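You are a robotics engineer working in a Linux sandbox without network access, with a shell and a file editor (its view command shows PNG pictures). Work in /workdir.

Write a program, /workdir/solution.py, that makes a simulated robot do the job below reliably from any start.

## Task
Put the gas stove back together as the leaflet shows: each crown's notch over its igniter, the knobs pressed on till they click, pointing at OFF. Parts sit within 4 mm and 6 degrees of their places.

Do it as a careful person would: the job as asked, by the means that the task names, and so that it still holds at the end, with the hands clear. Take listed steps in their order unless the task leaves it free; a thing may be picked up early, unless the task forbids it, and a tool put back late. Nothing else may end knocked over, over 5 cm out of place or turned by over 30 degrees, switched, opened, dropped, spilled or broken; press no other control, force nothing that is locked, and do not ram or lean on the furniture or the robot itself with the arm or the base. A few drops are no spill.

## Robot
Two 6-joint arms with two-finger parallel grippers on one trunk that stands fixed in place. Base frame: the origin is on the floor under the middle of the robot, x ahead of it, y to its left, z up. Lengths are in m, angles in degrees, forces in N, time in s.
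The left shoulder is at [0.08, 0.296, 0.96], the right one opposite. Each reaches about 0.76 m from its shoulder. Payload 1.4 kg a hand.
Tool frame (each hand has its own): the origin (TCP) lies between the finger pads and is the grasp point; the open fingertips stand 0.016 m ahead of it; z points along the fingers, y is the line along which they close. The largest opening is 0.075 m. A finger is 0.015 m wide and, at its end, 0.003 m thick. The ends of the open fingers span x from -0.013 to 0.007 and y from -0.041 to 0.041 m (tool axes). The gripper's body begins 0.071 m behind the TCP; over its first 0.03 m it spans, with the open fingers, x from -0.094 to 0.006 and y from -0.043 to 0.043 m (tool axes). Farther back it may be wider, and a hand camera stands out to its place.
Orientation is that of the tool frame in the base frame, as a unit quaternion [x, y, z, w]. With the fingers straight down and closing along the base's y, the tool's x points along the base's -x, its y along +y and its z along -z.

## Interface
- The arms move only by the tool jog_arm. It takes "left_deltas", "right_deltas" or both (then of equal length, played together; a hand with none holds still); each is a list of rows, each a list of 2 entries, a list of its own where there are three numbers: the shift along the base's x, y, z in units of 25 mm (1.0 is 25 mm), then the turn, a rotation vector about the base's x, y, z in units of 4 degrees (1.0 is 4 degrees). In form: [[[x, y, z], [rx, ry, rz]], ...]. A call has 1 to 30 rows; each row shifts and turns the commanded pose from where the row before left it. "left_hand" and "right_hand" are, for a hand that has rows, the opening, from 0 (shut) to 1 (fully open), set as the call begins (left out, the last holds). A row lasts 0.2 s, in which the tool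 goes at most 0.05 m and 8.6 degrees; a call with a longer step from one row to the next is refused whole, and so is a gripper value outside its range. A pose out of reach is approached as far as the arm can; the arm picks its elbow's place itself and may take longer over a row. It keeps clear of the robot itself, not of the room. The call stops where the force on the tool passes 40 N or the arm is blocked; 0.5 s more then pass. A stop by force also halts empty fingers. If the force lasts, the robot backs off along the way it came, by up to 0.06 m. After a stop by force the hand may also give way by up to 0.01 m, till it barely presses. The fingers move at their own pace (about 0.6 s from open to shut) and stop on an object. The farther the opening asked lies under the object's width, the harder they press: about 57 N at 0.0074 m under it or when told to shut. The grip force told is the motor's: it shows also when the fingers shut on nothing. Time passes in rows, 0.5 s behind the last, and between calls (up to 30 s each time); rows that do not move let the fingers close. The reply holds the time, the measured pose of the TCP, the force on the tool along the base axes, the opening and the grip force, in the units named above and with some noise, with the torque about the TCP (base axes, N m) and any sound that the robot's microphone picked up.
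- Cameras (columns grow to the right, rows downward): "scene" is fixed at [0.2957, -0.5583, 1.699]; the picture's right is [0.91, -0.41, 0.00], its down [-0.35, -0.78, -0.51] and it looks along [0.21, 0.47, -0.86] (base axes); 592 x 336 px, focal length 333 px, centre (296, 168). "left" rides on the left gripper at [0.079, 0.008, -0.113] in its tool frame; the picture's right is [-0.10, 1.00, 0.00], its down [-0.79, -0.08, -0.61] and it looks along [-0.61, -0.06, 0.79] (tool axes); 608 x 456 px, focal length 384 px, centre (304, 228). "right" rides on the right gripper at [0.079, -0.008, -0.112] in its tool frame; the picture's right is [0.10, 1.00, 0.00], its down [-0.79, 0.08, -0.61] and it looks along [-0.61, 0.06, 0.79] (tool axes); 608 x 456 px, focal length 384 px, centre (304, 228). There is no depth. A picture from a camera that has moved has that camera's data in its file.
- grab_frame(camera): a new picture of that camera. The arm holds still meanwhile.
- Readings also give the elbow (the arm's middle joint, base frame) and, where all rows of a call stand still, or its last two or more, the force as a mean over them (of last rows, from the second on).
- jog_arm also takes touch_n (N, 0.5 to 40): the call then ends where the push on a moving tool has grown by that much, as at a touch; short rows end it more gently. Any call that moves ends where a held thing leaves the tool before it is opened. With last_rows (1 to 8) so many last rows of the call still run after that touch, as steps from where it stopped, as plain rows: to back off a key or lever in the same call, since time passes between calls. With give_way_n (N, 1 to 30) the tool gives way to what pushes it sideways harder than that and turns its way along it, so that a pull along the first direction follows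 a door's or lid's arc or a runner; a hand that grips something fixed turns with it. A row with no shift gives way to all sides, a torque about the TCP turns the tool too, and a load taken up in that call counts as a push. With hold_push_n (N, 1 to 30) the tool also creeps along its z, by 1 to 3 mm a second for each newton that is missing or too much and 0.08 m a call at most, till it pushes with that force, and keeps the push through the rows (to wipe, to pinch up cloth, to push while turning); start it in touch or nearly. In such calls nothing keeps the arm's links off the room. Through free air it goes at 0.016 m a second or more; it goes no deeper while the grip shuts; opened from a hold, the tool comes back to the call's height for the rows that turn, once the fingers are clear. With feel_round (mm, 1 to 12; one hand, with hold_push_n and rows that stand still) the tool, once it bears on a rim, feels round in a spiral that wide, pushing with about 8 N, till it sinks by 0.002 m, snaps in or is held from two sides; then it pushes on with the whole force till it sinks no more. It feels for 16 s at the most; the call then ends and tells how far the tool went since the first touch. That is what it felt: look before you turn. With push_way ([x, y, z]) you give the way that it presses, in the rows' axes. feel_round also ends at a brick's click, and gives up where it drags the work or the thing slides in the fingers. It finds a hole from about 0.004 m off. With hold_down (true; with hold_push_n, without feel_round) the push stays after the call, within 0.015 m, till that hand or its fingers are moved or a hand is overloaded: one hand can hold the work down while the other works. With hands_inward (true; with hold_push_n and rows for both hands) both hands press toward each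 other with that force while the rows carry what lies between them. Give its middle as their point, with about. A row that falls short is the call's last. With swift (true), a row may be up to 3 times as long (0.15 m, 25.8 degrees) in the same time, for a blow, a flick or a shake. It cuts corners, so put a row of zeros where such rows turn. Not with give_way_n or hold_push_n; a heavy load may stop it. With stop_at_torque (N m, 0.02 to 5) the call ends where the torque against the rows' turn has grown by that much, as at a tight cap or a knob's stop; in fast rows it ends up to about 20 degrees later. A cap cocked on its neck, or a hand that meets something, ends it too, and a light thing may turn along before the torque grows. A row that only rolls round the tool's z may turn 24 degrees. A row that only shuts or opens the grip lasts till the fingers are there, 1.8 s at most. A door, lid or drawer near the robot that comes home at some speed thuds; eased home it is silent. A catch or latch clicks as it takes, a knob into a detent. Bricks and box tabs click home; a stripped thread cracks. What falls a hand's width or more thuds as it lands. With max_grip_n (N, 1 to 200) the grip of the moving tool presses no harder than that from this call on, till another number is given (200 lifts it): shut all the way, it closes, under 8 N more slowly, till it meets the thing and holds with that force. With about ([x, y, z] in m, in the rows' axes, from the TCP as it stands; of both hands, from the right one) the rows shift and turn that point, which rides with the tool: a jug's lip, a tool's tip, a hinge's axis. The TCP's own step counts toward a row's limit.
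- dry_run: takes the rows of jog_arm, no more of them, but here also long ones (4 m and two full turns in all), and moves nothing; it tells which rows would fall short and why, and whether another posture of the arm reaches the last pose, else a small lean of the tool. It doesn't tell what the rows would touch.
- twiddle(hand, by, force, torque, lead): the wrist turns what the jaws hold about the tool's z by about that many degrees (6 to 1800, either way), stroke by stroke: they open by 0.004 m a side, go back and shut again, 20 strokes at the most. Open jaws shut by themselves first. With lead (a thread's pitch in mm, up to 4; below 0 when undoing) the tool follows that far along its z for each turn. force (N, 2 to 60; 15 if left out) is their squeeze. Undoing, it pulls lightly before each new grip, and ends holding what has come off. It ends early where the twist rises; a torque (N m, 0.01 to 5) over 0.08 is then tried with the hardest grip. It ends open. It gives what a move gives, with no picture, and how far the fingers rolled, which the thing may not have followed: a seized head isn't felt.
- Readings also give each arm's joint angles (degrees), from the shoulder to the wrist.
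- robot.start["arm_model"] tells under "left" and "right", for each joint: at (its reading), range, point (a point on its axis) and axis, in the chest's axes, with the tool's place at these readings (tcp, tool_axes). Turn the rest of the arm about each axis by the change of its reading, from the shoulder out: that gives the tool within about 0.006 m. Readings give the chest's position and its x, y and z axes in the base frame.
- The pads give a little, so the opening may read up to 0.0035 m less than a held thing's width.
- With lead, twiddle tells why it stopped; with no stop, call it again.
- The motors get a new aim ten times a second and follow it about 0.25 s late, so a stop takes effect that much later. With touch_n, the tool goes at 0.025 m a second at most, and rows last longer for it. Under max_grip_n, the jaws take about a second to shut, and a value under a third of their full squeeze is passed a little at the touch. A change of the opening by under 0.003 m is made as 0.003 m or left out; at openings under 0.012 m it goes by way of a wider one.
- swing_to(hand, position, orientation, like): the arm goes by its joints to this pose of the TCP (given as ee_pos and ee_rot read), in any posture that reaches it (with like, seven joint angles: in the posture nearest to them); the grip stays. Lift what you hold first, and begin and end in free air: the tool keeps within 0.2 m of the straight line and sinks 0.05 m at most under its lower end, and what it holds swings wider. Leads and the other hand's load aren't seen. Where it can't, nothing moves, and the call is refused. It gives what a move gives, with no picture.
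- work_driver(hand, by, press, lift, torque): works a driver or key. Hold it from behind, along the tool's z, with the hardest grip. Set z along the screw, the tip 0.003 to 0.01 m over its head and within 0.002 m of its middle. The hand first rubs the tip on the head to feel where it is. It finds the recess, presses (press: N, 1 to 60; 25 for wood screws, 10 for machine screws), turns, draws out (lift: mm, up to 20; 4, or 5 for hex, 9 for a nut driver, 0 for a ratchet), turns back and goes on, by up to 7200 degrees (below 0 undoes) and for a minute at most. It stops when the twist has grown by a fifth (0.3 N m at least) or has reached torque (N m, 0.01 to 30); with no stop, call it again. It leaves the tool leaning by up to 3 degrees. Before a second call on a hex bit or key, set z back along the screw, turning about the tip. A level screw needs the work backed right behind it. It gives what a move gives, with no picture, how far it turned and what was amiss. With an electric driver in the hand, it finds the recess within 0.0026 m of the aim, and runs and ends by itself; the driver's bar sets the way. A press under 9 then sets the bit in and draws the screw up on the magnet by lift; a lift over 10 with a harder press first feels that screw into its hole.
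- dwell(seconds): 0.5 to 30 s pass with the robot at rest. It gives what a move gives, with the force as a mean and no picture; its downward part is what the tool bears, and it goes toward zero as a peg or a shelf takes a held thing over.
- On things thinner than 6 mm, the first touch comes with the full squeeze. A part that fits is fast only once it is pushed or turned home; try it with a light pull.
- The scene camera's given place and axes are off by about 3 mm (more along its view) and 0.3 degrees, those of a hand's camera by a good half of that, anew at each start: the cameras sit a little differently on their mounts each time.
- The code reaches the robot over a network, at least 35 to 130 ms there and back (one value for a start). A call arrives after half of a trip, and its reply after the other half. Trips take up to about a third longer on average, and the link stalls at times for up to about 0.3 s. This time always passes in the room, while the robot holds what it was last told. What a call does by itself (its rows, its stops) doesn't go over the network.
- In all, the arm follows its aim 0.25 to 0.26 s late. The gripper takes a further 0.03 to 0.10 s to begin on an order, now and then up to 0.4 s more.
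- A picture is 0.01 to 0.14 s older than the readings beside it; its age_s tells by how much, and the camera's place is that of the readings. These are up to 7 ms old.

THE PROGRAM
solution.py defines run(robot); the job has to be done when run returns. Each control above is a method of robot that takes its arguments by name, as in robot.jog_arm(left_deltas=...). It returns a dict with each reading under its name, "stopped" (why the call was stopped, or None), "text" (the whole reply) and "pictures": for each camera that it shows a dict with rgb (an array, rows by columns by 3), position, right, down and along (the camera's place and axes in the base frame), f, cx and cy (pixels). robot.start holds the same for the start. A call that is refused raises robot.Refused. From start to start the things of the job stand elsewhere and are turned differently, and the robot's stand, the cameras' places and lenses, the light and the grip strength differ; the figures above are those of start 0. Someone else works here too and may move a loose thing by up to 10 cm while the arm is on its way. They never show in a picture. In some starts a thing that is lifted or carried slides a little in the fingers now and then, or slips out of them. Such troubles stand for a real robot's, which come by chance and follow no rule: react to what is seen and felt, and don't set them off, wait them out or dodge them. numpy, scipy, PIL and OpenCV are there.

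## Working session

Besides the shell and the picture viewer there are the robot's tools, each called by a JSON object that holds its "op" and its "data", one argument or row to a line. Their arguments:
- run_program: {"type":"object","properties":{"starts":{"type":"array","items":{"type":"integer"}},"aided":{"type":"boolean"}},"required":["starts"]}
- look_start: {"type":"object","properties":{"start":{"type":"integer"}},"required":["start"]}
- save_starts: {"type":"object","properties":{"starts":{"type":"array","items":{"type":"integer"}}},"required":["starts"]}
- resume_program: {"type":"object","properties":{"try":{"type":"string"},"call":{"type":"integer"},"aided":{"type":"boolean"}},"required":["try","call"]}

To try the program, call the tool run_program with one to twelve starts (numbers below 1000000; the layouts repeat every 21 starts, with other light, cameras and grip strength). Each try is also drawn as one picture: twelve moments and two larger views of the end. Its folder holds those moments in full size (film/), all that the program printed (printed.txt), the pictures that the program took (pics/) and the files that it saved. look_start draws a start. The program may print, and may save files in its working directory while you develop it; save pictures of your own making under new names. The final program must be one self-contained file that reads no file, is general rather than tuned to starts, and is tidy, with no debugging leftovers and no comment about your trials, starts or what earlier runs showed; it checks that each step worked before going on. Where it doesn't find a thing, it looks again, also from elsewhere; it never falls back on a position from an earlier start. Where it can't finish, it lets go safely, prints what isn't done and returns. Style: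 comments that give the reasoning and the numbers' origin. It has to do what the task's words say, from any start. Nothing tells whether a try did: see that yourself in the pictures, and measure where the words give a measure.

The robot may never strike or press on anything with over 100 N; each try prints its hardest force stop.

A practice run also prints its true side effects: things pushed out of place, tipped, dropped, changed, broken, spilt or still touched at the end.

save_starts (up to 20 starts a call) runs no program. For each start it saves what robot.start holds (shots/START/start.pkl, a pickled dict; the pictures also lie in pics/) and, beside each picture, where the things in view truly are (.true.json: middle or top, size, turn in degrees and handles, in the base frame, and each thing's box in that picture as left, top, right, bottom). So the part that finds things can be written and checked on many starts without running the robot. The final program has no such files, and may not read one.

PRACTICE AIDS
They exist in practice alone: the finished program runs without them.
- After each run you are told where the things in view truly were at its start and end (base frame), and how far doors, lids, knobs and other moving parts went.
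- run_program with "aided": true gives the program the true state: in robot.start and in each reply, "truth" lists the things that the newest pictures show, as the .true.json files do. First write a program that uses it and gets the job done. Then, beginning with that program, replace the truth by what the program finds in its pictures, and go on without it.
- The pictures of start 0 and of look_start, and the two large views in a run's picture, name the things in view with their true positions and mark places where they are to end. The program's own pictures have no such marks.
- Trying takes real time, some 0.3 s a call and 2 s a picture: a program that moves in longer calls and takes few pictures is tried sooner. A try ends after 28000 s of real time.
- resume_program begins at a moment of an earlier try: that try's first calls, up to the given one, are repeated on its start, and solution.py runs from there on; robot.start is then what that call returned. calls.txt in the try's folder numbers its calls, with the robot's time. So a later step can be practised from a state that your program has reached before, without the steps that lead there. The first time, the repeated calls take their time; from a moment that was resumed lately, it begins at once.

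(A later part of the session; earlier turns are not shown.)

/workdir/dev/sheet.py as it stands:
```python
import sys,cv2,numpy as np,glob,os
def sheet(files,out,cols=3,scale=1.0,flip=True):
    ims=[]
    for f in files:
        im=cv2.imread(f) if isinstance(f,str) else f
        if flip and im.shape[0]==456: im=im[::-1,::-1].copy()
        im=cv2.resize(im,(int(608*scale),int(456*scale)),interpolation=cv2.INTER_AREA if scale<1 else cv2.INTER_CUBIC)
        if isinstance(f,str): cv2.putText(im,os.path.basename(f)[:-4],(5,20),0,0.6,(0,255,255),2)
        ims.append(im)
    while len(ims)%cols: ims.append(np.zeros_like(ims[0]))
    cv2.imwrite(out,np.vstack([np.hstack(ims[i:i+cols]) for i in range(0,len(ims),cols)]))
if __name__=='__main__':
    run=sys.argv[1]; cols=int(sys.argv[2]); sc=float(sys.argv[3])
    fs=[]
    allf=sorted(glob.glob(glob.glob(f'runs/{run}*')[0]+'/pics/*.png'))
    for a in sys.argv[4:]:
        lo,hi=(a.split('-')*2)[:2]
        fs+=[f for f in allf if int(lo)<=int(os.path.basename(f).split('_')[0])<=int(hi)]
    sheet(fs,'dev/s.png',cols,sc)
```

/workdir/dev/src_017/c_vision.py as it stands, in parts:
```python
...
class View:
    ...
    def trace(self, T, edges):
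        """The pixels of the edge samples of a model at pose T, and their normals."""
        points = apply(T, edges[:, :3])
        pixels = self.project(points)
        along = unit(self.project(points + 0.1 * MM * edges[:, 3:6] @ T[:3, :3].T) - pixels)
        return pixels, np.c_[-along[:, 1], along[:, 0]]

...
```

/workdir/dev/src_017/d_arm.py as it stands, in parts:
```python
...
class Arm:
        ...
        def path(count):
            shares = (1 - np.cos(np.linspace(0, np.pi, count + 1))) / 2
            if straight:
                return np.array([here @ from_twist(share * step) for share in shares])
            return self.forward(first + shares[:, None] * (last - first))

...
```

View /workdir/dev/s.png

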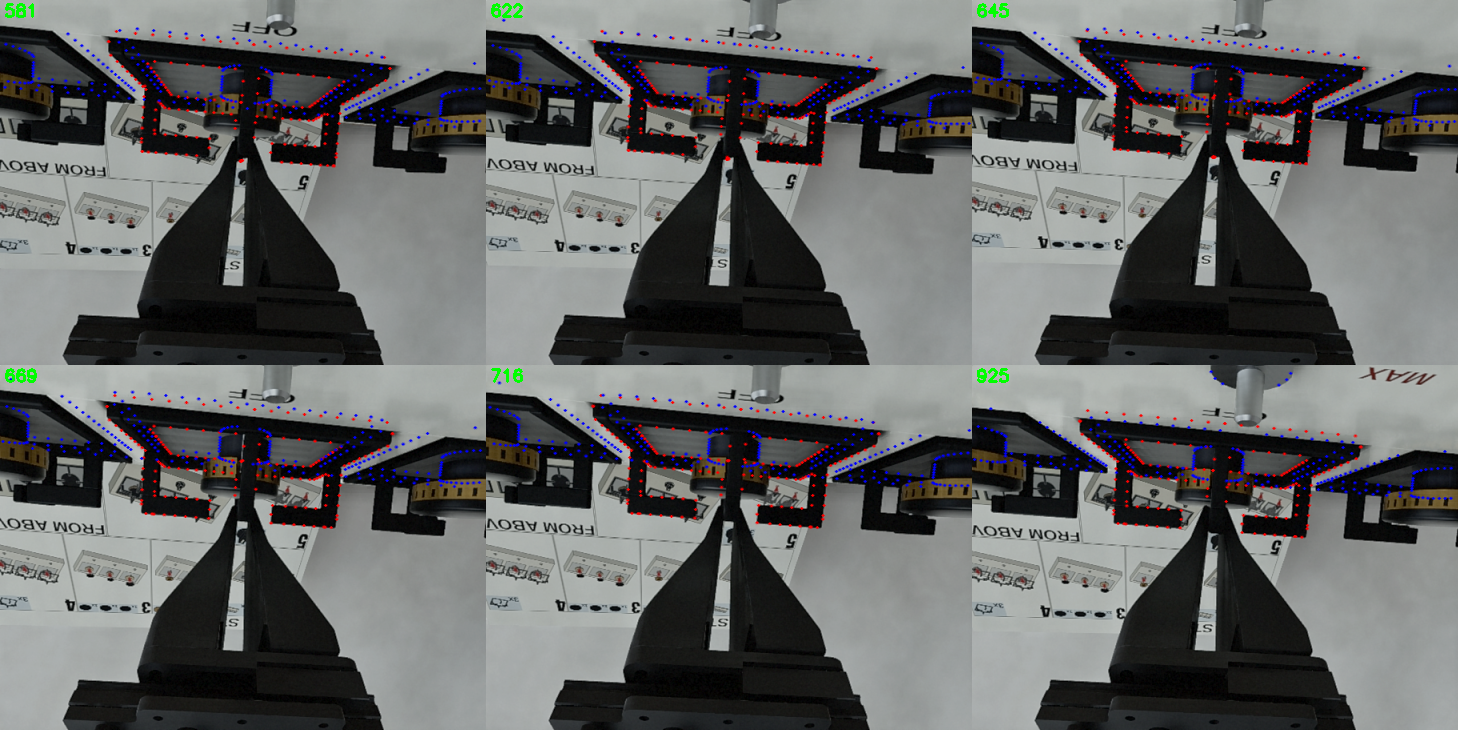

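```bash
cd /workdir; cat dev/lib.py; cat dev/ov2.py; cat dev/sum.py; cat dev/sub.py; nproc
```

```text
import glob,pickle,json,sys,os,time
_src=''.join(open(f).read() for f in sorted(glob.glob('/workdir/src/[a-y]_*.py')))
exec(compile(_src,'all.py','exec'))
np.set_printoptions(linewidth=200,suppress=True)
sys.path.insert(0,'/workdir/dev')
from sheet import sheet
class Fake:
    def __init__(s,start): s.start=start
def load(run):
    run=glob.glob(f'/workdir/runs/{run}*')[0]
    L=pickle.load(open(run+'/log.pkl','rb'))
    files=sorted(glob.glob(run+'/pics/*.png'),key=lambda f:int(os.path.basename(f).split('_')[0])); it=iter([f for f in files if not os.path.basename(f).startswith('000_')])
    for i,(n,a,r) in enumerate(L):
        for c,p in (r.get('pictures') or {}).items():
            if 'rgb' not in p: p['file']=next(it,None) if i else f'{run}/pics/000_{c}.png'
    return L
def pic(p):
    if 'rgb' in p: return p
    return dict(p,rgb=cv2.imread(p['file'])[:,:,::-1])
def views(run):
    L=load(run); st=dict(L[0][2]); st['pictures']={c:pic(p) for c,p in st['pictures'].items()}
    rb=Fake(st); arms={h:Arm(rb,h) for h in('left','right')}; out=[]
    for i,(n,a,r) in enumerate(L):
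        if 'left_ee_pos' in r:
            for A in arms.values(): A.note(r)
        if n=='grab_frame' and a['camera']!='scene':
            h=a['camera']; v=View(pic(r['pictures'][h]),arms[h]); v.i=i; v.truth=r.get('truth'); out.append(v)
    return L,arms,out
def draw(v,fits,mask=False,gamma=1):
    im=(255*(v.rgb[:,:,::-1]/255)**gamma).astype(np.uint8).copy()
    if mask: im[v.mask>0]=im[v.mask>0]//2+np.uint8([60,0,0])
    for r in fits:
        if r is None or not r.seen: continue
        for p,g in zip(v.project(apply(r.T,r.points)),r.good): cv2.circle(im,tuple((p*16).round().astype(int).tolist()),12,(0,255,0) if g else (0,0,255),-1,cv2.LINE_AA,4)
    return im
def zoom(v,r,size=360,gamma=0.6,pad=1.25,label=None,T=None,model=None):
    if T is None and not r.seen: return np.zeros((size,size,3),np.uint8)
    if T is None: T,P,good=r.T,r.points,r.good
    else: P=model.edges(inv(T)[:3,3])[:,:3]; good=np.ones(len(P),bool)
    uv=v.project(apply(T,P)); c=(uv.min(0)+uv.max(0))/2; w=np.ptp(uv,axis=0).max()*pad+6; k=size/w
    M=np.array([[-k,0,size/2+k*c[0]],[0,-k,size/2+k*c[1]]])
    im=cv2.warpAffine((255*(v.rgb[:,:,::-1]/255)**gamma).astype(np.uint8),M,(size,size),flags=cv2.INTER_CUBIC)
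    for p,g in zip(uv@M[:,:2].T+M[:,2],good): cv2.circle(im,tuple((p*16).round().astype(int).tolist()),18,(0,255,0) if g else (0,0,255),-1,cv2.LINE_AA,4)
    if label: cv2.putText(im,label,(4,16),0,0.5,(0,255,255),1)
    return im
def grid(ims,cols,out='/workdir/dev/s.png'):
    ims=list(ims)
    while len(ims)%cols: ims.append(np.zeros_like(ims[0]))
    cv2.imwrite(out,np.vstack([np.hstack(ims[i:i+cols]) for i in range(0,len(ims),cols)]))
def true_stove(truth):
    t=[t for t in truth if t['name']=='gas stove'][0]
    return level(*t['centre'][:2],0.796,t['yaw'])@shift(y=-0.0125)
def all_truth(s):
    th=[]
    for c in ['scene','left','right']:
        for t in json.load(open(f'/workdir/shots/{s%21}/pics/000_{c}.true.json'))['things']:
            if not any(t['centre']==u['centre'] for u in th): th.append(t)
    return th
def kind_of(name):
    if 'support' in name: return SUPPORT
    if 'knob' in name: return KNOB
    for k in KINDS:
        if k.name==name.replace(' burner',''): return k
def true_part(t): return level(*t['centre'][:2],t['foot_top_z'][0],t['yaw'])
def track(L,A):
    """(index, commanded pose, read pose) for each jog of this arm"""
    A.note(L[0][2]); C=A.reading.copy(); out=[]
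    for i,(n,a,r) in enumerate(L):
        if n=='jog_arm' and A.name+'_deltas' in a:
            for d,w in a[A.name+'_deltas']:
                C=pose(Rotation.from_rotvec(np.array(w)*4,degrees=True)*Rotation.from_matrix(C[:3,:3]),C[:3,3]+np.array(d)*0.025)
            A.note(r); out.append((i,C,A.reading))
    return out
def refine(items,D,keys,rounds=4,reaches=(6,4,2.5,2),prior=3.0):
    """items: (view, model, T0, sigma); refines the dims D[keys] (mm)"""
    D0=dict(D)
    for it in range(rounds):
        H=np.eye(len(keys))/prior**2; g=np.array([D0[k]-D[k] for k in keys])/prior**2; F=[]
        for v,m,T0,sig in items:
            f=Fit(v,m,T0,sig,reaches); F.append(f)
            if f.share<0.45: continue
            def res(T):
                E=m.edges(inv(T)[:3,3]); uv,n=v.trace(T,E)
                d=norm(f.points[:,None]-E[None,:,:3],axis=2)*1000+3*(1-np.abs(f.normals@n.T)); j=d.argmin(1)
                return ((f.targets-uv[j])*n[j]).sum(1)*np.sign((f.normals*n[j]).sum(1))
            r=res(f.T); Jp=np.array([(r-res(f.T@from_twist(e*h)))/h for e,h in zip(np.eye(6),[2e-5]*3+[2e-4]*3)]).T; Jd=[]
            for k in keys:
                D[k]+=0.02; Jd.append((r-res(f.T))/0.02); D[k]-=0.02
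            Jd=np.array(Jd).T; w=f.weight*(np.abs(Jd).max(1)<8)*(np.abs(Jp[:,:3]).max(1)<8000)*(np.abs(Jp[:,3:]).max(1)<800)
            W=np.diag(sig**-2.); A=Jp.T@(Jp*w[:,None])+W; B=Jp.T@(Jd*w[:,None]); gp=Jp.T@(w*r)+W@to_twist(inv(f.T)@T0)
            H+=Jd.T@(Jd*w[:,None])-B.T@np.linalg.solve(A,B); g+=Jd.T@(w*r)-B.T@np.linalg.solve(A,gp)
        d=np.linalg.solve(H,g)
        for k,x in zip(keys,d): D[k]+=float(np.clip(x,-1.5,1.5))
    print({k:round(D[k],2) for k in keys},'sd',np.sqrt(np.diag(inv(H))).round(2),'share',np.round(np.percentile([f.share for f in F],[0,10,50,90]),2))
    return F
def survey(run,s):
    L,arms,V=views(run); N=pickle.load(open(glob.glob(f'/workdir/runs/{run}*')[0]+'/notes.pkl','rb'))
    _,S,E,M=[n for n in N if n[0]=='cal'][-1]
    for A,e,m in zip(arms.values(),E,M): A.errors=e; A.mount=m
    W=S@inv(true_stove(all_truth(s))); TR=[(kind_of(t['name']),W@true_part(t)) for t in all_truth(s) if kind_of(t['name'])]
    idx=[n[1] for n in N if n[0]=='survey']; V=[v for v in V if v.i in idx]
    for v in V: v.unmask()
    return arms,S,TR,V
def model_of(n): return STOVE if n=='stove' else [k for k in KINDS if k.name==n][0]
def job_views(run):
    L,arms,V=views(run); N=pickle.load(open(glob.glob(f'/workdir/runs/{run}*')[0]+'/notes.pkl','rb'))
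    c=[n for n in N if n[0]=='cal'][-1]
    for h,(e,m) in c[2].items(): arms[h].errors=e; arms[h].mount=m
    for v in V: v.unmask(); v.fits=[(model_of(n[2]),)+n[3:] for n in N if n[0]=='fit' and n[1]==v.i]
    return L,arms,{v.i:v for v in V},c[1],N
def overlay(v,fits=None,scale=1,crop=None,gamma=0.7,r=14):
    im=(255*(v.rgb[:,:,::-1]/255)**gamma).astype(np.uint8); x0,y0,x1,y1=crop or (0,0,608,456)
    im=cv2.resize(im[y0:y1,x0:x1],None,fx=scale,fy=scale,interpolation=cv2.INTER_CUBIC if scale>1 else cv2.INTER_AREA)
    for m,T0,T,sh in (v.fits if fits is None else fits):
        P=apply(T,m.edges(inv(T)[:3,3])[:,:3]); P=P[P[:,2]>.01]; uv=v.project(P); uv=uv[v.clear(uv)]
        for p in (uv-[x0,y0]+.5)*scale-.5: cv2.circle(im,tuple((p*16).round().astype(int).tolist()),r,(255,0,0) if m is STOVE else (0,0,255),-1,cv2.LINE_AA,4)
    cv2.putText(im,str(v.i),(4,16),0,0.55,(0,255,0),2)
    return im
def scatter(sets,size=300,title=''):
    im=np.full((size,size,3),255,np.uint8); P=np.vstack([p for p in sets if len(p)]); lo,hi=P.min(0),P.max(0); hi=hi+1e-9
    f=lambda p:(int(20+(p[0]-lo[0])/(hi[0]-lo[0])*(size-30)),int(size-20-(p[1]-lo[1])/(hi[1]-lo[1])*(size-40)))
    cv2.line(im,f((lo[0],0)),f((hi[0],0)),(200,200,200)); cv2.line(im,f((0,lo[1])),f((0,hi[1])),(200,200,200))
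    for p,c in zip(sets,[(200,120,0),(0,0,220),(0,150,0),(0,0,0),(200,0,200)]):
        for x in p: cv2.circle(im,f(x),2,c,-1)
    cv2.putText(im,'%s x %.2f..%.2f y %.2f..%.2f'%(title,lo[0],hi[0],lo[1],hi[1]),(2,12),0,.38,(0,0,0)); return im
def jac(A,q):
    T=A.forward(q); D=A.forward(q+np.eye(6)*0.01)
    return np.c_[(D[:,:3,3]-T[:3,3]),Rotation.from_matrix(D[:,:3,:3]@T[:3,:3].T).as_rotvec()].T/np.radians(0.01)
class Dims(dict):
    """dict view (mm) on attributes: key -> list of (obj, attr) that move together"""
    def __init__(s,m): s.m=m; dict.__init__(s,{k:getattr(*v[0])*1000 for k,v in m.items()})
    def __setitem__(s,k,x):
        d=(x-s[k])/1000; dict.__setitem__(s,k,x)
        for o,a in s.m[k]: setattr(o,a,getattr(o,a)+d)
exec(open('/workdir/dev/lib.py').read())
# ov2.py cols scale crop RUN:id,id ...
cols=int(sys.argv[1]); scale=float(sys.argv[2]); crop=None if sys.argv[3]=='-' else tuple(map(int,sys.argv[3].split(','))); ims=[]
for a in sys.argv[4:]:
    run,ids=a.split(':'); L,arms,V,S,N=job_views(run)
    for i in ids.split(','):
        i=min(V,key=lambda k:abs(k-int(i)-.1)); ims.append(overlay(V[i],scale=scale,crop=crop))
grid(ims,cols)
import sys,glob,re,os
# one line for each run: tries at each seat, and everything unusual
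for d in sorted(sum((glob.glob(f'/workdir/runs/{a}*') for a in sys.argv[1:]),[])):
    if not os.path.exists(d+'/trace.txt'): continue
    out=[]; notes=[]; aims=0
    for l in open(d+'/trace.txt'):
        if '== mount' in l: out.append(l.split()[-2][:2]+l.split()[-1]+':')
        elif 'insert q' in l: aims=0
        elif 'aim:' in l: aims+=1
        elif 'set down' in l: out[-1]+='>'
        elif '] check' in l:
            out[-1]+=str(aims//3)+('' if ' True' in l else 'X')
            if ' True' not in l: notes.append(l.strip()[:110])
        elif re.search(r'\] fallen|!!|put back|refit False',l): notes.append(l.strip()[:120])
    print(os.path.basename(d),' '.join(out))
    for n in notes[:14]: print('     ',n)
def sub(p,pairs):
    p='/workdir/'+p; s=open(p).read()
    for a,b in pairs:
        assert s.count(a)==1,(p,a,s.count(a))
        s=s.replace(a,b)
    open(p,'w').write(s)
2
```

```bash
cd /workdir; cat > dev/y1.py <<'EOF'
# landing statistics: the arm's own measure against the picture's
import sys,glob,re,os
for d in sorted(sum((glob.glob(f'/workdir/runs/{a}*') for a in sys.argv[1:]),[])):
    if not os.path.exists(d+'/trace.txt'): continue
    kind=None; aims=0; low=None; rows=[]
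    for l in open(d+'/trace.txt'):
        if '== mount' in l: kind=l.split()[-2]
        elif 'insert q' in l: aims=0; last=None
        elif '  lower' in l: low=float(l.split()[2])
        elif '  stove' in l: st=l.split(None,2)[2].strip()
        elif 'aim:' in l:
            aims+=1; off=[float(x) for x in re.findall(r'-?\d+\.\d',l)]
            if aims%3==0:
                bottom=1.5 if kind=='cap' else -5
                print(os.path.basename(d),l.split()[0],kind,'arm %.1f pic %.1f'%(low+bottom,off[2]),'xy',off[:2],'|',last[:28],'|',st[:28])
            last=st
EOF
python3 dev/y1.py 016 017 018 019 > dev/y1.txt; grep support dev/y1.txt | awk '{print}' | cut -c1-150 | head -120
```

```text
016_start0 [476] support arm 6.5 pic 6.3 xy [-7.7, 8.5] | 0.73 83 (0.0 0.9 0.9 | 0.4 0 | 0.76 71 (1.3 0.4 0.7 | 0.3 0
016_start0 [511] support arm 6.4 pic 6.6 xy [-13.3, 12.3] | 0.77 73 (-0.8 1.2 1.6 | 0.4  | 0.80 76 (0.9 1.0 1.4 | 0.4 0
016_start0 [558] support arm 6.6 pic 7.0 xy [-14.1, 8.6] | 0.75 79 (0.6 0.5 1.7 | 0.4 0 | 0.85 68 (1.5 0.4 0.9 | 0.3 0
016_start0 [592] support arm 5.4 pic 5.1 xy [-0.6, 5.1] | 0.73 83 (-0.7 1.1 1.2 | 0.4  | 0.88 59 (-0.1 0.5 1.0 | 0.3 
016_start0 [630] support arm 5.9 pic 6.5 xy [-1.5, 1.5] | 0.73 77 (0.9 0.4 1.5 | 0.4 0 | 0.91 68 (1.3 0.2 0.7 | 0.3 0
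016_start0 [674] support arm 5.2 pic 5.0 xy [1.2, 5.4] | 0.74 84 (-0.8 1.1 1.1 | 0.4  | 0.94 72 (2.0 -0.2 0.7 | 0.3 
016_start0 [744] support arm 7.1 pic 7.2 xy [-10.9, 10.4] | 0.72 78 (-0.6 1.0 2.0 | 0.4  | 0.80 71 (1.4 0.8 1.6 | 0.4 0
016_start0 [788] support arm 6.9 pic 6.8 xy [-11.4, 7.8] | 0.74 84 (0.9 0.4 1.0 | 0.4 0 | 0.86 63 (0.9 0.6 0.8 | 0.4 0
016_start0 [833] support arm 5.6 pic 5.8 xy [-1.5, 0.8] | 0.68 76 (1.1 0.4 1.7 | 0.3 0 | 0.91 65 (0.5 0.6 1.0 | 0.3 0
016_start0 [876] support arm 5.0 pic 5.6 xy [0.1, 5.0] | 0.73 78 (-0.9 1.2 1.4 | 0.4  | 0.93 72 (0.6 0.4 0.8 | 0.3 0
016_start0 [911] support arm 6.9 pic 7.2 xy [-9.6, 9.0] | 0.82 73 (-0.9 1.0 1.7 | 0.3  | 0.81 64 (1.2 0.5 1.1 | 0.4 0
016_start0 [948] support arm 5.7 pic 6.1 xy [-1.3, 3.2] | 0.72 76 (1.6 0.5 1.5 | 0.4 0 | 0.93 69 (0.5 0.3 0.7 | 0.3 0
016_start0 [1017] support arm 6.6 pic 6.8 xy [-2.6, 2.9] | 0.74 80 (1.2 0.3 1.7 | 0.4 - | 0.91 67 (-0.3 0.8 0.8 | 0.3 
016_start0 [1051] support arm 5.5 pic 5.9 xy [-1.4, 7.5] | 0.72 83 (-1.0 1.2 1.3 | 0.4  | 0.82 60 (0.7 0.8 1.4 | 0.4 0
016_start0 [1089] support arm 5.9 pic 5.4 xy [-2.7, 0.5] | 0.73 78 (1.1 0.5 1.5 | 0.4 0 | 0.89 56 (0.1 0.9 1.0 | 0.3 0
016_start0 [1133] support arm 8.6 pic 8.6 xy [-11.4, 7.4] | 0.76 71 (0.4 0.6 1.9 | 0.4 - | 0.84 62 (0.9 0.7 1.1 | 0.4 0
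016_start0 [1176] support arm 6.1 pic 6.8 xy [-3.4, 5.4] | 0.72 79 (-0.5 1.0 1.6 | 0.4  | 0.92 63 (1.5 0.0 0.8 | 0.3 0
016_start0 [1214] support arm 6.9 pic 7.6 xy [-11.9, 10.5] | 0.81 73 (-0.6 1.2 1.9 | 0.4  | 0.76 71 (1.4 0.5 0.9 | 0.3 0
016_start0 [1277] support arm 4.5 pic 4.9 xy [0.4, 4.5] | 0.75 83 (-0.2 1.1 1.4 | 0.4  | 0.92 66 (-0.4 0.7 1.2 | 0.4 
016_start0 [1313] support arm 6.7 pic 6.6 xy [-0.3, 6.9] | 0.74 81 (-1.0 1.3 1.4 | 0.4  | 0.89 74 (1.4 0.1 1.1 | 0.4 0
016_start0 [1356] support arm 6.1 pic 6.6 xy [-9.8, 7.4] | 0.70 76 (1.0 0.5 1.4 | 0.4 - | 0.87 63 (0.4 0.5 0.6 | 0.3 0
016_start0 [1400] support arm 6.8 pic 6.6 xy [-6.9, 8.3] | 0.70 74 (-1.1 1.2 1.5 | 0.4  | 0.84 64 (1.2 0.5 0.9 | 0.3 0
016_start0 [1443] support arm 6.5 pic 6.7 xy [-10.6, 7.4] | 0.68 79 (1.0 0.5 1.3 | 0.3 0 | 0.89 61 (1.6 0.0 0.7 | 0.3 0
016_start0 [1489] support arm 5.3 pic 5.8 xy [-0.9, 4.1] | 0.68 73 (-1.4 1.3 1.6 | 0.3  | 0.92 71 (1.4 -0.2 0.6 | 0.3 
016_start0 [1563] support arm 3.9 pic 4.7 xy [1.1, 2.4] | 0.74 81 (1.4 0.2 1.5 | 0.4 0 | 0.91 69 (0.8 0.1 0.5 | 0.3 -
016_start0 [1599] support arm 6.7 pic 6.8 xy [-13.6, 7.4] | 0.83 77 (0.7 0.5 1.7 | 0.4 - | 0.88 59 (0.2 1.1 1.3 | 0.4 0
016_start0 [1645] support arm 5.3 pic 6.1 xy [-11.7, 7.4] | 0.70 81 (0.3 0.9 1.6 | 0.4 0 | 0.89 64 (0.3 0.7 0.9 | 0.3 0
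016_start0 [1689] support arm 4.7 pic 5.3 xy [-0.1, 6.5] | 0.71 83 (-1.1 0.9 1.6 | 0.4  | 0.90 70 (0.4 0.0 0.7 | 0.3 0
016_start0 [1731] support arm 5.4 pic 5.9 xy [-1.5, 5.9] | 0.77 77 (0.1 0.6 1.3 | 0.3 0 | 0.91 67 (1.3 -0.3 0.7 | 0.3 
016_start0 [1775] support arm 6.1 pic 6.2 xy [-1.2, 7.0] | 0.76 80 (-0.9 0.9 1.1 | 0.3  | 0.91 80 (0.9 -0.1 0.7 | 0.3 
016_start0 [1846] support arm 5.6 pic 6.1 xy [-12.0, 9.3] | 0.74 81 (0.5 0.4 1.3 | 0.4 - | 0.81 74 (1.4 0.3 1.0 | 0.4 0
016_start0 [1892] support arm 4.4 pic 5.0 xy [1.3, 5.7] | 0.72 81 (-0.5 0.8 1.7 | 0.4  | 0.93 71 (1.0 -0.3 1.0 | 0.3 
016_start0 [1935] support arm 6.5 pic 6.6 xy [-12.7, 10.3] | 0.84 76 (-0.4 0.4 1.1 | 0.4  | 0.80 75 (0.6 0.6 0.9 | 0.3 0
016_start0 [1980] support arm 4.0 pic 4.8 xy [1.2, 3.4] | 0.69 78 (1.0 0.3 1.6 | 0.4 - | 0.93 69 (-0.3 0.5 1.0 | 0.3 
016_start0 [2023] support arm 5.1 pic 5.6 xy [-1.4, 7.6] | 0.74 77 (-0.5 0.6 1.1 | 0.3  | 0.81 69 (1.1 -0.1 0.9 | 0.3 
016_start0 [2063] support arm 3.9 pic 4.5 xy [1.7, 4.7] | 0.76 78 (0.4 0.4 1.2 | 0.3 0 | 0.93 71 (1.0 0.2 0.7 | 0.3 -
016_start0 [2138] support arm 6.3 pic 6.3 xy [-12.2, 8.3] | 0.73 83 (0.7 0.1 0.8 | 0.3 0 | 0.79 72 (1.5 0.4 1.0 | 0.3 0
016_start0 [2185] support arm 5.7 pic 6.3 xy [-7.2, 13.0] | 0.71 77 (-1.0 1.0 1.8 | 0.4  | 0.73 83 (1.7 -0.2 0.7 | 0.3 
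016_start0 [2230] support arm 5.3 pic 6.4 xy [-10.5, 8.3] | 0.72 76 (0.7 0.3 1.7 | 0.4 - | 0.84 69 (1.6 0.2 0.8 | 0.3 0
016_start0 [2272] support arm 5.5 pic 6.2 xy [-6.4, 7.3] | 0.74 78 (-0.5 0.7 1.4 | 0.4  | 0.82 61 (1.1 0.2 1.0 | 0.3 0
016_start0 [2309] support arm 5.5 pic 5.7 xy [-1.2, 8.2] | 0.73 77 (-1.2 0.9 1.1 | 0.4  | 0.82 78 (0.5 0.1 1.1 | 0.3 0
016_start0 [2347] support arm 6.3 pic 6.0 xy [-0.5, 2.0] | 0.73 81 (0.6 0.2 1.2 | 0.4 0 | 0.93 73 (0.6 0.0 1.0 | 0.3 0
016_start0 [2424] support arm 6.6 pic 6.6 xy [-12.0, 5.2] | 0.69 77 (0.7 0.2 1.7 | 0.3 - | 0.90 59 (0.8 0.3 1.1 | 0.4 0
016_start0 [2464] support arm 5.0 pic 5.2 xy [1.0, 4.1] | 0.73 77 (-0.9 0.7 1.5 | 0.4  | 0.90 73 (0.3 0.1 0.9 | 0.3 0
016_start0 [2500] support arm 5.9 pic 6.3 xy [-6.4, 6.7] | 0.74 81 (-0.6 0.7 1.5 | 0.4  | 0.93 56 (0.7 0.4 0.9 | 0.3 0
016_start0 [2537] support arm 1.8 pic 2.0 xy [-1.7, 1.6] | 0.72 78 (0.7 0.2 1.7 | 0.4 - | 0.89 57 (-0.7 1.1 1.0 | 0.4 
016_start0 [2617] support arm 6.0 pic 6.2 xy [-5.9, -5.4] | 0.73 70 (0.2 0.1 0.7 | 0.2 - | 0.82 56 (-1.6 -0.3 0.4 | 0.1
016_start0 [2659] support arm 5.7 pic 6.2 xy [-5.9, -6.9] | 0.81 62 (0.2 0.2 0.6 | 0.2 0 | 0.73 56 (-1.7 -0.2 0.6 | 0.1
016_start0 [2701] support arm 6.9 pic 6.4 xy [-1.8, -5.1] | 0.77 71 (0.2 0.1 0.5 | 0.2 0 | 0.76 59 (-1.2 -0.3 0.6 | 0.1
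016_start0 [2741] support arm 5.8 pic 5.9 xy [-8.9, -11.6] | 0.76 66 (1.5 0.3 0.6 | 0.2 - | 0.73 59 (-1.2 0.1 0.4 | 0.1 
016_start0 [2781] support arm 6.8 pic 6.3 xy [-6.4, -7.2] | 0.74 62 (0.4 0.3 0.4 | 0.2 0 | 0.72 54 (-1.6 -0.1 0.4 | 0.1
016_start0 [2821] support arm 6.0 pic 6.0 xy [-5.0, -5.4] | 0.78 72 (0.9 0.2 0.3 | 0.1 - | 0.80 51 (-1.3 -0.4 0.8 | 0.1
016_start0 [2904] support arm 6.2 pic 6.2 xy [-6.0, -6.4] | 0.83 69 (1.0 0.2 0.6 | 0.3 - | 0.76 58 (-1.3 -0.6 0.4 | 0.1
016_start0 [2946] support arm 6.4 pic 6.4 xy [-8.0, -9.9] | 0.72 69 (0.5 0.5 0.6 | 0.2 0 | 0.75 63 (-0.2 0.3 0.4 | 0.2 
016_start0 [2990] support arm 6.2 pic 6.2 xy [-6.3, -4.5] | 0.76 62 (-1.0 0.0 0.6 | 0.2  | 0.80 50 (-1.8 -0.1 0.4 | 0.2
016_start0 [3036] support arm 4.8 pic 5.1 xy [-1.5, -3.0] | 0.75 64 (1.0 0.3 0.5 | 0.2 - | 0.84 50 (-1.1 -0.7 0.3 | 0.1
016_start0 [3075] support arm 5.9 pic 6.0 xy [-1.7, -9.4] | 0.71 70 (1.4 0.2 0.6 | 0.2 0 | 0.66 62 (-1.0 -0.3 0.4 | 0.0
016_start0 [3114] support arm 6.0 pic 6.0 xy [-6.2, -5.1] | 0.80 74 (-0.4 -0.1 0.2 | 0.1 | 0.84 49 (-1.6 -0.1 0.2 | 0.1
016_start0 [3218] support arm 5.7 pic 6.0 xy [-9.6, -10.8] | 0.71 72 (0.5 0.3 0.5 | 0.2 - | 0.69 62 (-1.6 -0.2 0.4 | 0.1
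016_start0 [3258] support arm 6.7 pic 6.3 xy [-5.0, -4.4] | 0.75 67 (-0.9 -0.3 0.2 | 0.2 | 0.86 50 (-1.8 -0.2 0.5 | 0.1
016_start0 [3297] support arm 6.3 pic 6.2 xy [-4.8, -6.8] | 0.72 69 (1.1 0.5 0.7 | 0.2 - | 0.70 56 (-1.5 0.1 0.4 | 0.1 
016_start0 [3341] support arm 4.1 pic 4.3 xy [0.7, -6.7] | 0.80 69 (1.1 0.4 0.3 | 0.2 - | 0.73 56 (-1.4 -0.8 0.2 | 0.1
016_start0 [3383] support arm 6.7 pic 6.3 xy [1.5, -4.0] | 0.73 63 (-0.5 -0.1 0.5 | 0.2 | 0.85 65 (-1.6 -0.6 0.2 | 0.1
016_start0 [3424] support arm 6.5 pic 6.3 xy [-4.3, -6.6] | 0.78 63 (0.4 0.2 0.6 | 0.2 0 | 0.77 53 (-1.3 -0.5 0.3 | 0.1
016_start0 [3500] support arm 6.4 pic 6.2 xy [-6.0, -8.9] | 0.80 70 (1.2 0.4 0.5 | 0.1 - | 0.80 60 (-1.0 0.3 0.3 | 0.1 
016_start0 [3545] support arm 6.1 pic 6.1 xy [-7.3, -5.0] | 0.75 69 (0.4 0.3 0.6 | 0.2 0 | 0.85 60 (-0.9 0.1 0.5 | 0.2 
016_start0 [3591] support arm 6.9 pic 6.3 xy [-9.9, -7.4] | 0.75 69 (-0.1 0.1 0.4 | 0.2  | 0.77 60 (-1.7 -0.3 0.2 | 0.1
016_start0 [3634] support arm 5.8 pic 5.9 xy [-4.2, -10.0] | 0.77 74 (1.3 0.5 0.5 | 0.2 - | 0.67 61 (-0.8 0.2 0.6 | 0.1 
016_start0 [3679] support arm 7.3 pic 6.5 xy [-8.4, -4.4] | 0.75 71 (-1.1 -0.4 0.2 | 0.1 | 0.85 54 (0.1 0.4 0.5 | 0.1 0
016_start0 [3721] support arm 4.7 pic 4.4 xy [-1.8, -5.0] | 0.76 74 (0.5 -0.1 0.2 | 0.2  | 0.83 48 (-1.4 -0.0 0.7 | 0.1
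016_start0 [3854] support arm 5.6 pic 5.2 xy [-1.4, -6.3] | 0.76 70 (0.9 0.2 0.7 | 0.2 0 | 0.77 62 (-1.0 -0.4 0.4 | 0.1
016_start0 [3895] support arm 6.9 pic 6.6 xy [-3.1, -6.3] | 0.76 66 (-0.8 -0.2 0.5 | 0.2 | 0.82 74 (-1.1 -0.5 0.2 | 0.1
016_start0 [3935] support arm 6.5 pic 6.2 xy [-7.1, -9.5] | 0.73 66 (0.2 0.3 0.6 | 0.2 0 | 0.72 57 (-0.9 -0.1 0.3 | 0.1
016_start0 [3976] support arm 6.2 pic 6.1 xy [-4.2, -5.7] | 0.79 67 (0.5 0.0 0.4 | 0.2 - | 0.74 53 (-1.3 -0.2 0.6 | 0.1
016_start0 [4022] support arm 6.5 pic 6.0 xy [-5.8, -7.6] | 0.73 70 (0.7 -0.0 0.2 | 0.2  | 0.79 53 (-1.6 0.1 0.4 | 0.1 
016_start0 [4074] support arm 6.7 pic 6.2 xy [-5.5, -5.4] | 0.74 65 (0.2 0.0 0.3 | 0.2 0 | 0.78 50 (-1.5 -0.2 0.3 | 0.1
016_start0 [4159] support arm 6.1 pic 6.1 xy [-6.0, -8.5] | 0.75 71 (1.1 0.4 0.5 | 0.2 - | 0.75 61 (-1.2 0.2 0.5 | 0.2 
016_start0 [4203] support arm 4.4 pic 4.5 xy [-1.3, -4.5] | 0.76 66 (-0.1 -0.1 0.8 | 0.2 | 0.84 57 (-0.4 -0.5 0.4 | 0.1
016_start0 [4243] support arm 5.0 pic 5.1 xy [-1.0, -7.9] | 0.77 69 (1.1 0.2 0.5 | 0.2 - | 0.70 56 (-1.6 -0.4 0.3 | 0.0
016_start0 [4282] support arm 6.7 pic 6.1 xy [-3.9, -5.7] | 0.79 70 (0.6 -0.0 0.3 | 0.2  | 0.75 52 (-1.2 -0.1 0.4 | 0.1
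016_start0 [4325] support arm 4.9 pic 5.0 xy [-1.7, -3.2] | 0.76 66 (0.3 -0.1 0.4 | 0.1  | 0.84 50 (-1.0 -0.4 0.4 | 0.1
016_start0 [4367] support arm 4.9 pic 5.4 xy [-2.0, -7.6] | 0.79 63 (1.4 -0.0 0.6 | 0.2  | 0.81 53 (-0.9 -0.2 0.3 | 0.1
016_start0 [4455] support arm 4.4 pic 4.4 xy [0.8, -6.7] | 0.80 71 (0.9 0.0 0.5 | 0.3 - | 0.81 70 (-0.3 -0.3 0.2 | 0.1
016_start0 [4497] support arm 5.0 pic 5.2 xy [-0.9, -6.6] | 0.76 75 (1.4 0.3 0.5 | 0.2 - | 0.70 54 (-1.9 -0.3 0.5 | 0.1
016_start0 [4537] support arm 6.2 pic 6.0 xy [-5.3, -6.0] | 0.74 66 (-0.2 -0.1 0.5 | 0.2 | 0.79 53 (-1.3 -0.4 0.5 | 0.1
016_start0 [4584] support arm 5.0 pic 5.1 xy [1.0, -6.1] | 0.76 67 (0.6 -0.2 0.5 | 0.2  | 0.77 62 (-0.8 -0.5 0.3 | 0.1
016_start0 [4624] support arm 6.1 pic 5.7 xy [-1.2, -5.3] | 0.73 75 (1.2 0.2 0.4 | 0.2 0 | 0.85 61 (-1.2 -0.5 0.1 | 0.1
016_start0 [4664] support arm 5.4 pic 5.3 xy [-2.1, -4.8] | 0.74 72 (0.6 -0.2 0.4 | 0.2  | 0.84 49 (-1.0 0.0 0.5 | 0.1 
016_start10 [594] support arm 6.0 pic 6.5 xy [-10.1, 8.4] | 0.71 70 (0.2 -0.2 1.3 | 0.1  | 0.74 62 (0.1 -0.0 0.8 | 0.0 
016_start10 [639] support arm 6.3 pic 6.5 xy [-6.7, 7.1] | 0.75 68 (-0.8 0.2 1.4 | 0.2  | 0.80 64 (-0.3 -0.5 0.9 | 0.1
016_start10 [674] support arm 7.5 pic 7.5 xy [-12.9, 9.8] | 0.70 69 (-0.5 0.0 1.5 | 0.1  | 0.74 65 (0.3 0.0 0.7 | 0.0 -
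016_start10 [717] support arm 7.1 pic 6.7 xy [-10.6, 7.1] | 0.70 70 (0.5 -0.2 0.9 | 0.1  | 0.80 60 (-0.0 -0.0 0.6 | 0.0
016_start10 [762] support arm 6.4 pic 6.5 xy [-12.0, 9.1] | 0.71 69 (-0.9 0.5 1.1 | 0.2  | 0.73 62 (-1.5 0.5 0.6 | 0.0 
016_start10 [808] support arm 6.2 pic 6.7 xy [-13.7, 10.7] | 0.71 65 (-0.4 0.2 1.1 | 0.2  | 0.69 65 (0.6 -0.3 0.4 | -0.1
016_start10 [875] support arm 6.4 pic 7.2 xy [-10.6, 6.7] | 0.73 64 (0.6 -0.4 1.5 | 0.2  | 0.78 65 (-0.6 -0.1 1.2 | 0.1
016_start10 [922] support arm 5.0 pic 5.4 xy [-0.6, 5.3] | 0.67 66 (-1.8 0.5 1.2 | 0.2  | 0.83 63 (0.2 -0.4 0.6 | 0.1 
016_start10 [961] support arm 6.1 pic 6.4 xy [-9.6, 9.9] | 0.74 69 (-1.4 0.3 1.2 | 0.2  | 0.76 62 (-0.2 0.1 0.6 | -0.0
016_start10 [1006] support arm 6.2 pic 6.8 xy [-14.5, 9.9] | 0.67 63 (0.2 -0.5 1.3 | 0.1  | 0.74 70 (-0.2 0.2 0.4 | -0.1
016_start10 [1041] support arm 4.7 pic 5.1 xy [1.7, 4.2] | 0.72 72 (-1.9 0.5 0.9 | 0.1  | 0.82 71 (-0.7 -0.0 0.5 | 0.1
016_start10 [1084] support arm 6.0 pic 6.3 xy [-8.7, 11.3] | 0.72 65 (-1.7 0.7 1.0 | 0.2  | 0.71 68 (-0.2 0.9 0.2 | -0.0
016_start10 [1151] support arm 6.2 pic 6.2 xy [-3.0, 3.4] | 0.69 70 (-0.4 -0.1 1.6 | 0.1 | 0.88 64 (-0.1 -0.3 1.0 | 0.1
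016_start10 [1194] support arm 5.4 pic 6.1 xy [-11.9, 11.1] | 0.69 72 (-2.1 0.8 1.6 | 0.2  | 0.76 66 (-1.2 0.5 0.9 | 0.1 
016_start10 [1235] support arm 6.1 pic 6.4 xy [-14.6, 10.0] | 0.71 70 (0.3 -0.4 1.2 | 0.2  | 0.72 67 (0.5 -0.5 0.6 | 0.0 
016_start10 [1279] support arm 6.4 pic 6.6 xy [-13.4, 12.4] | 0.67 72 (-1.8 0.5 1.3 | 0.2  | 0.73 64 (-0.3 0.4 0.8 | 0.1 
016_start10 [1320] support arm 6.7 pic 7.2 xy [-11.7, 7.5] | 0.72 71 (0.1 -0.2 1.0 | 0.1  | 0.79 62 (-1.2 0.3 0.5 | 0.1 
016_start10 [1354] support arm 6.1 pic 6.6 xy [-10.8, 8.6] | 0.72 68 (-1.3 0.5 1.6 | 0.2  | 0.77 60 (-0.9 -0.0 0.8 | 0.1
016_start10 [1423] support arm 8.3 pic 9.2 xy [-10.2, 6.7] | 0.70 63 (0.4 -0.2 1.5 | 0.2  | 0.69 58 (-0.8 0.0 0.6 | 0.1 
016_start10 [1464] support arm 6.8 pic 6.1 xy [0.1, 4.8] | 0.68 63 (-1.5 0.3 0.9 | 0.2  | 0.84 68 (-0.3 -0.3 0.9 | 0.2
016_start10 [1507] support arm 5.7 pic 6.1 xy [-7.3, 7.2] | 0.80 61 (-0.5 0.2 1.2 | 0.2  | 0.69 58 (-0.1 -0.3 0.6 | -0.
016_start10 [1548] support arm 5.8 pic 6.2 xy [-10.9, 11.1] | 0.84 62 (-1.9 0.5 1.1 | 0.2  | 0.70 64 (-0.9 0.4 0.7 | 0.0 
016_start10 [1597] support arm 6.1 pic 6.3 xy [-5.9, 4.3] | 0.76 59 (-0.3 0.0 0.7 | 0.1  | 0.82 50 (-0.2 0.2 0.3 | -0.0
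016_start10 [1636] support arm 4.9 pic 5.1 xy [0.2, 4.6] | 0.74 61 (-2.2 0.6 0.8 | 0.2  | 0.79 47 (-0.5 0.4 0.9 | 0.0 
016_start10 [1703] support arm 6.3 pic 6.4 xy [-13.7, 7.9] | 0.67 72 (0.7 -0.5 1.0 | 0.0  | 0.80 66 (0.0 -0.5 0.8 | 0.1 
016_start10 [1747] support arm 5.8 pic 6.1 xy [-7.5, 10.3] | 0.75 72 (-2.2 0.9 1.1 | 0.1  | 0.71 65 (0.4 0.2 0.7 | 0.0 -
016_start10 [1793] support arm 5.3 pic 6.3 xy [-9.0, 9.6] | 0.70 71 (-0.8 0.4 1.4 | 0.2  | 0.75 65 (-0.5 0.2 0.7 | -0.0
016_start10 [1830] support arm 5.8 pic 6.2 xy [-4.8, 6.0] | 0.69 67 (-1.0 0.1 1.4 | 0.1  | 0.83 58 (-0.6 -0.3 0.9 | 0.1
016_start10 [1877] support arm 1.5 pic 1.8 xy [-1.2, -0.2] | 0.70 70 (-0.2 -0.3 1.6 | 0.1 | 0.83 63 (-0.3 -0.4 0.6 | 0.1
016_start10 [1948] support arm 5.3 pic 5.4 xy [-0.8, -3.2] | 0.81 78 (-1.8 0.9 0.4 | 0.3  | 0.91 70 (0.2 0.8 0.1 | 0.2 -
016_start10 [1983] support arm 6.1 pic 5.6 xy [-0.9, -6.9] | 0.81 78 (0.8 1.1 0.5 | 0.3 - | 0.86 73 (0.4 0.7 0.2 | 0.2 -
016_start10 [2030] support arm 6.3 pic 6.4 xy [-4.0, -6.7] | 0.83 81 (-0.1 1.2 0.5 | 0.4  | 0.85 67 (-1.8 0.2 0.2 | 0.3 
```

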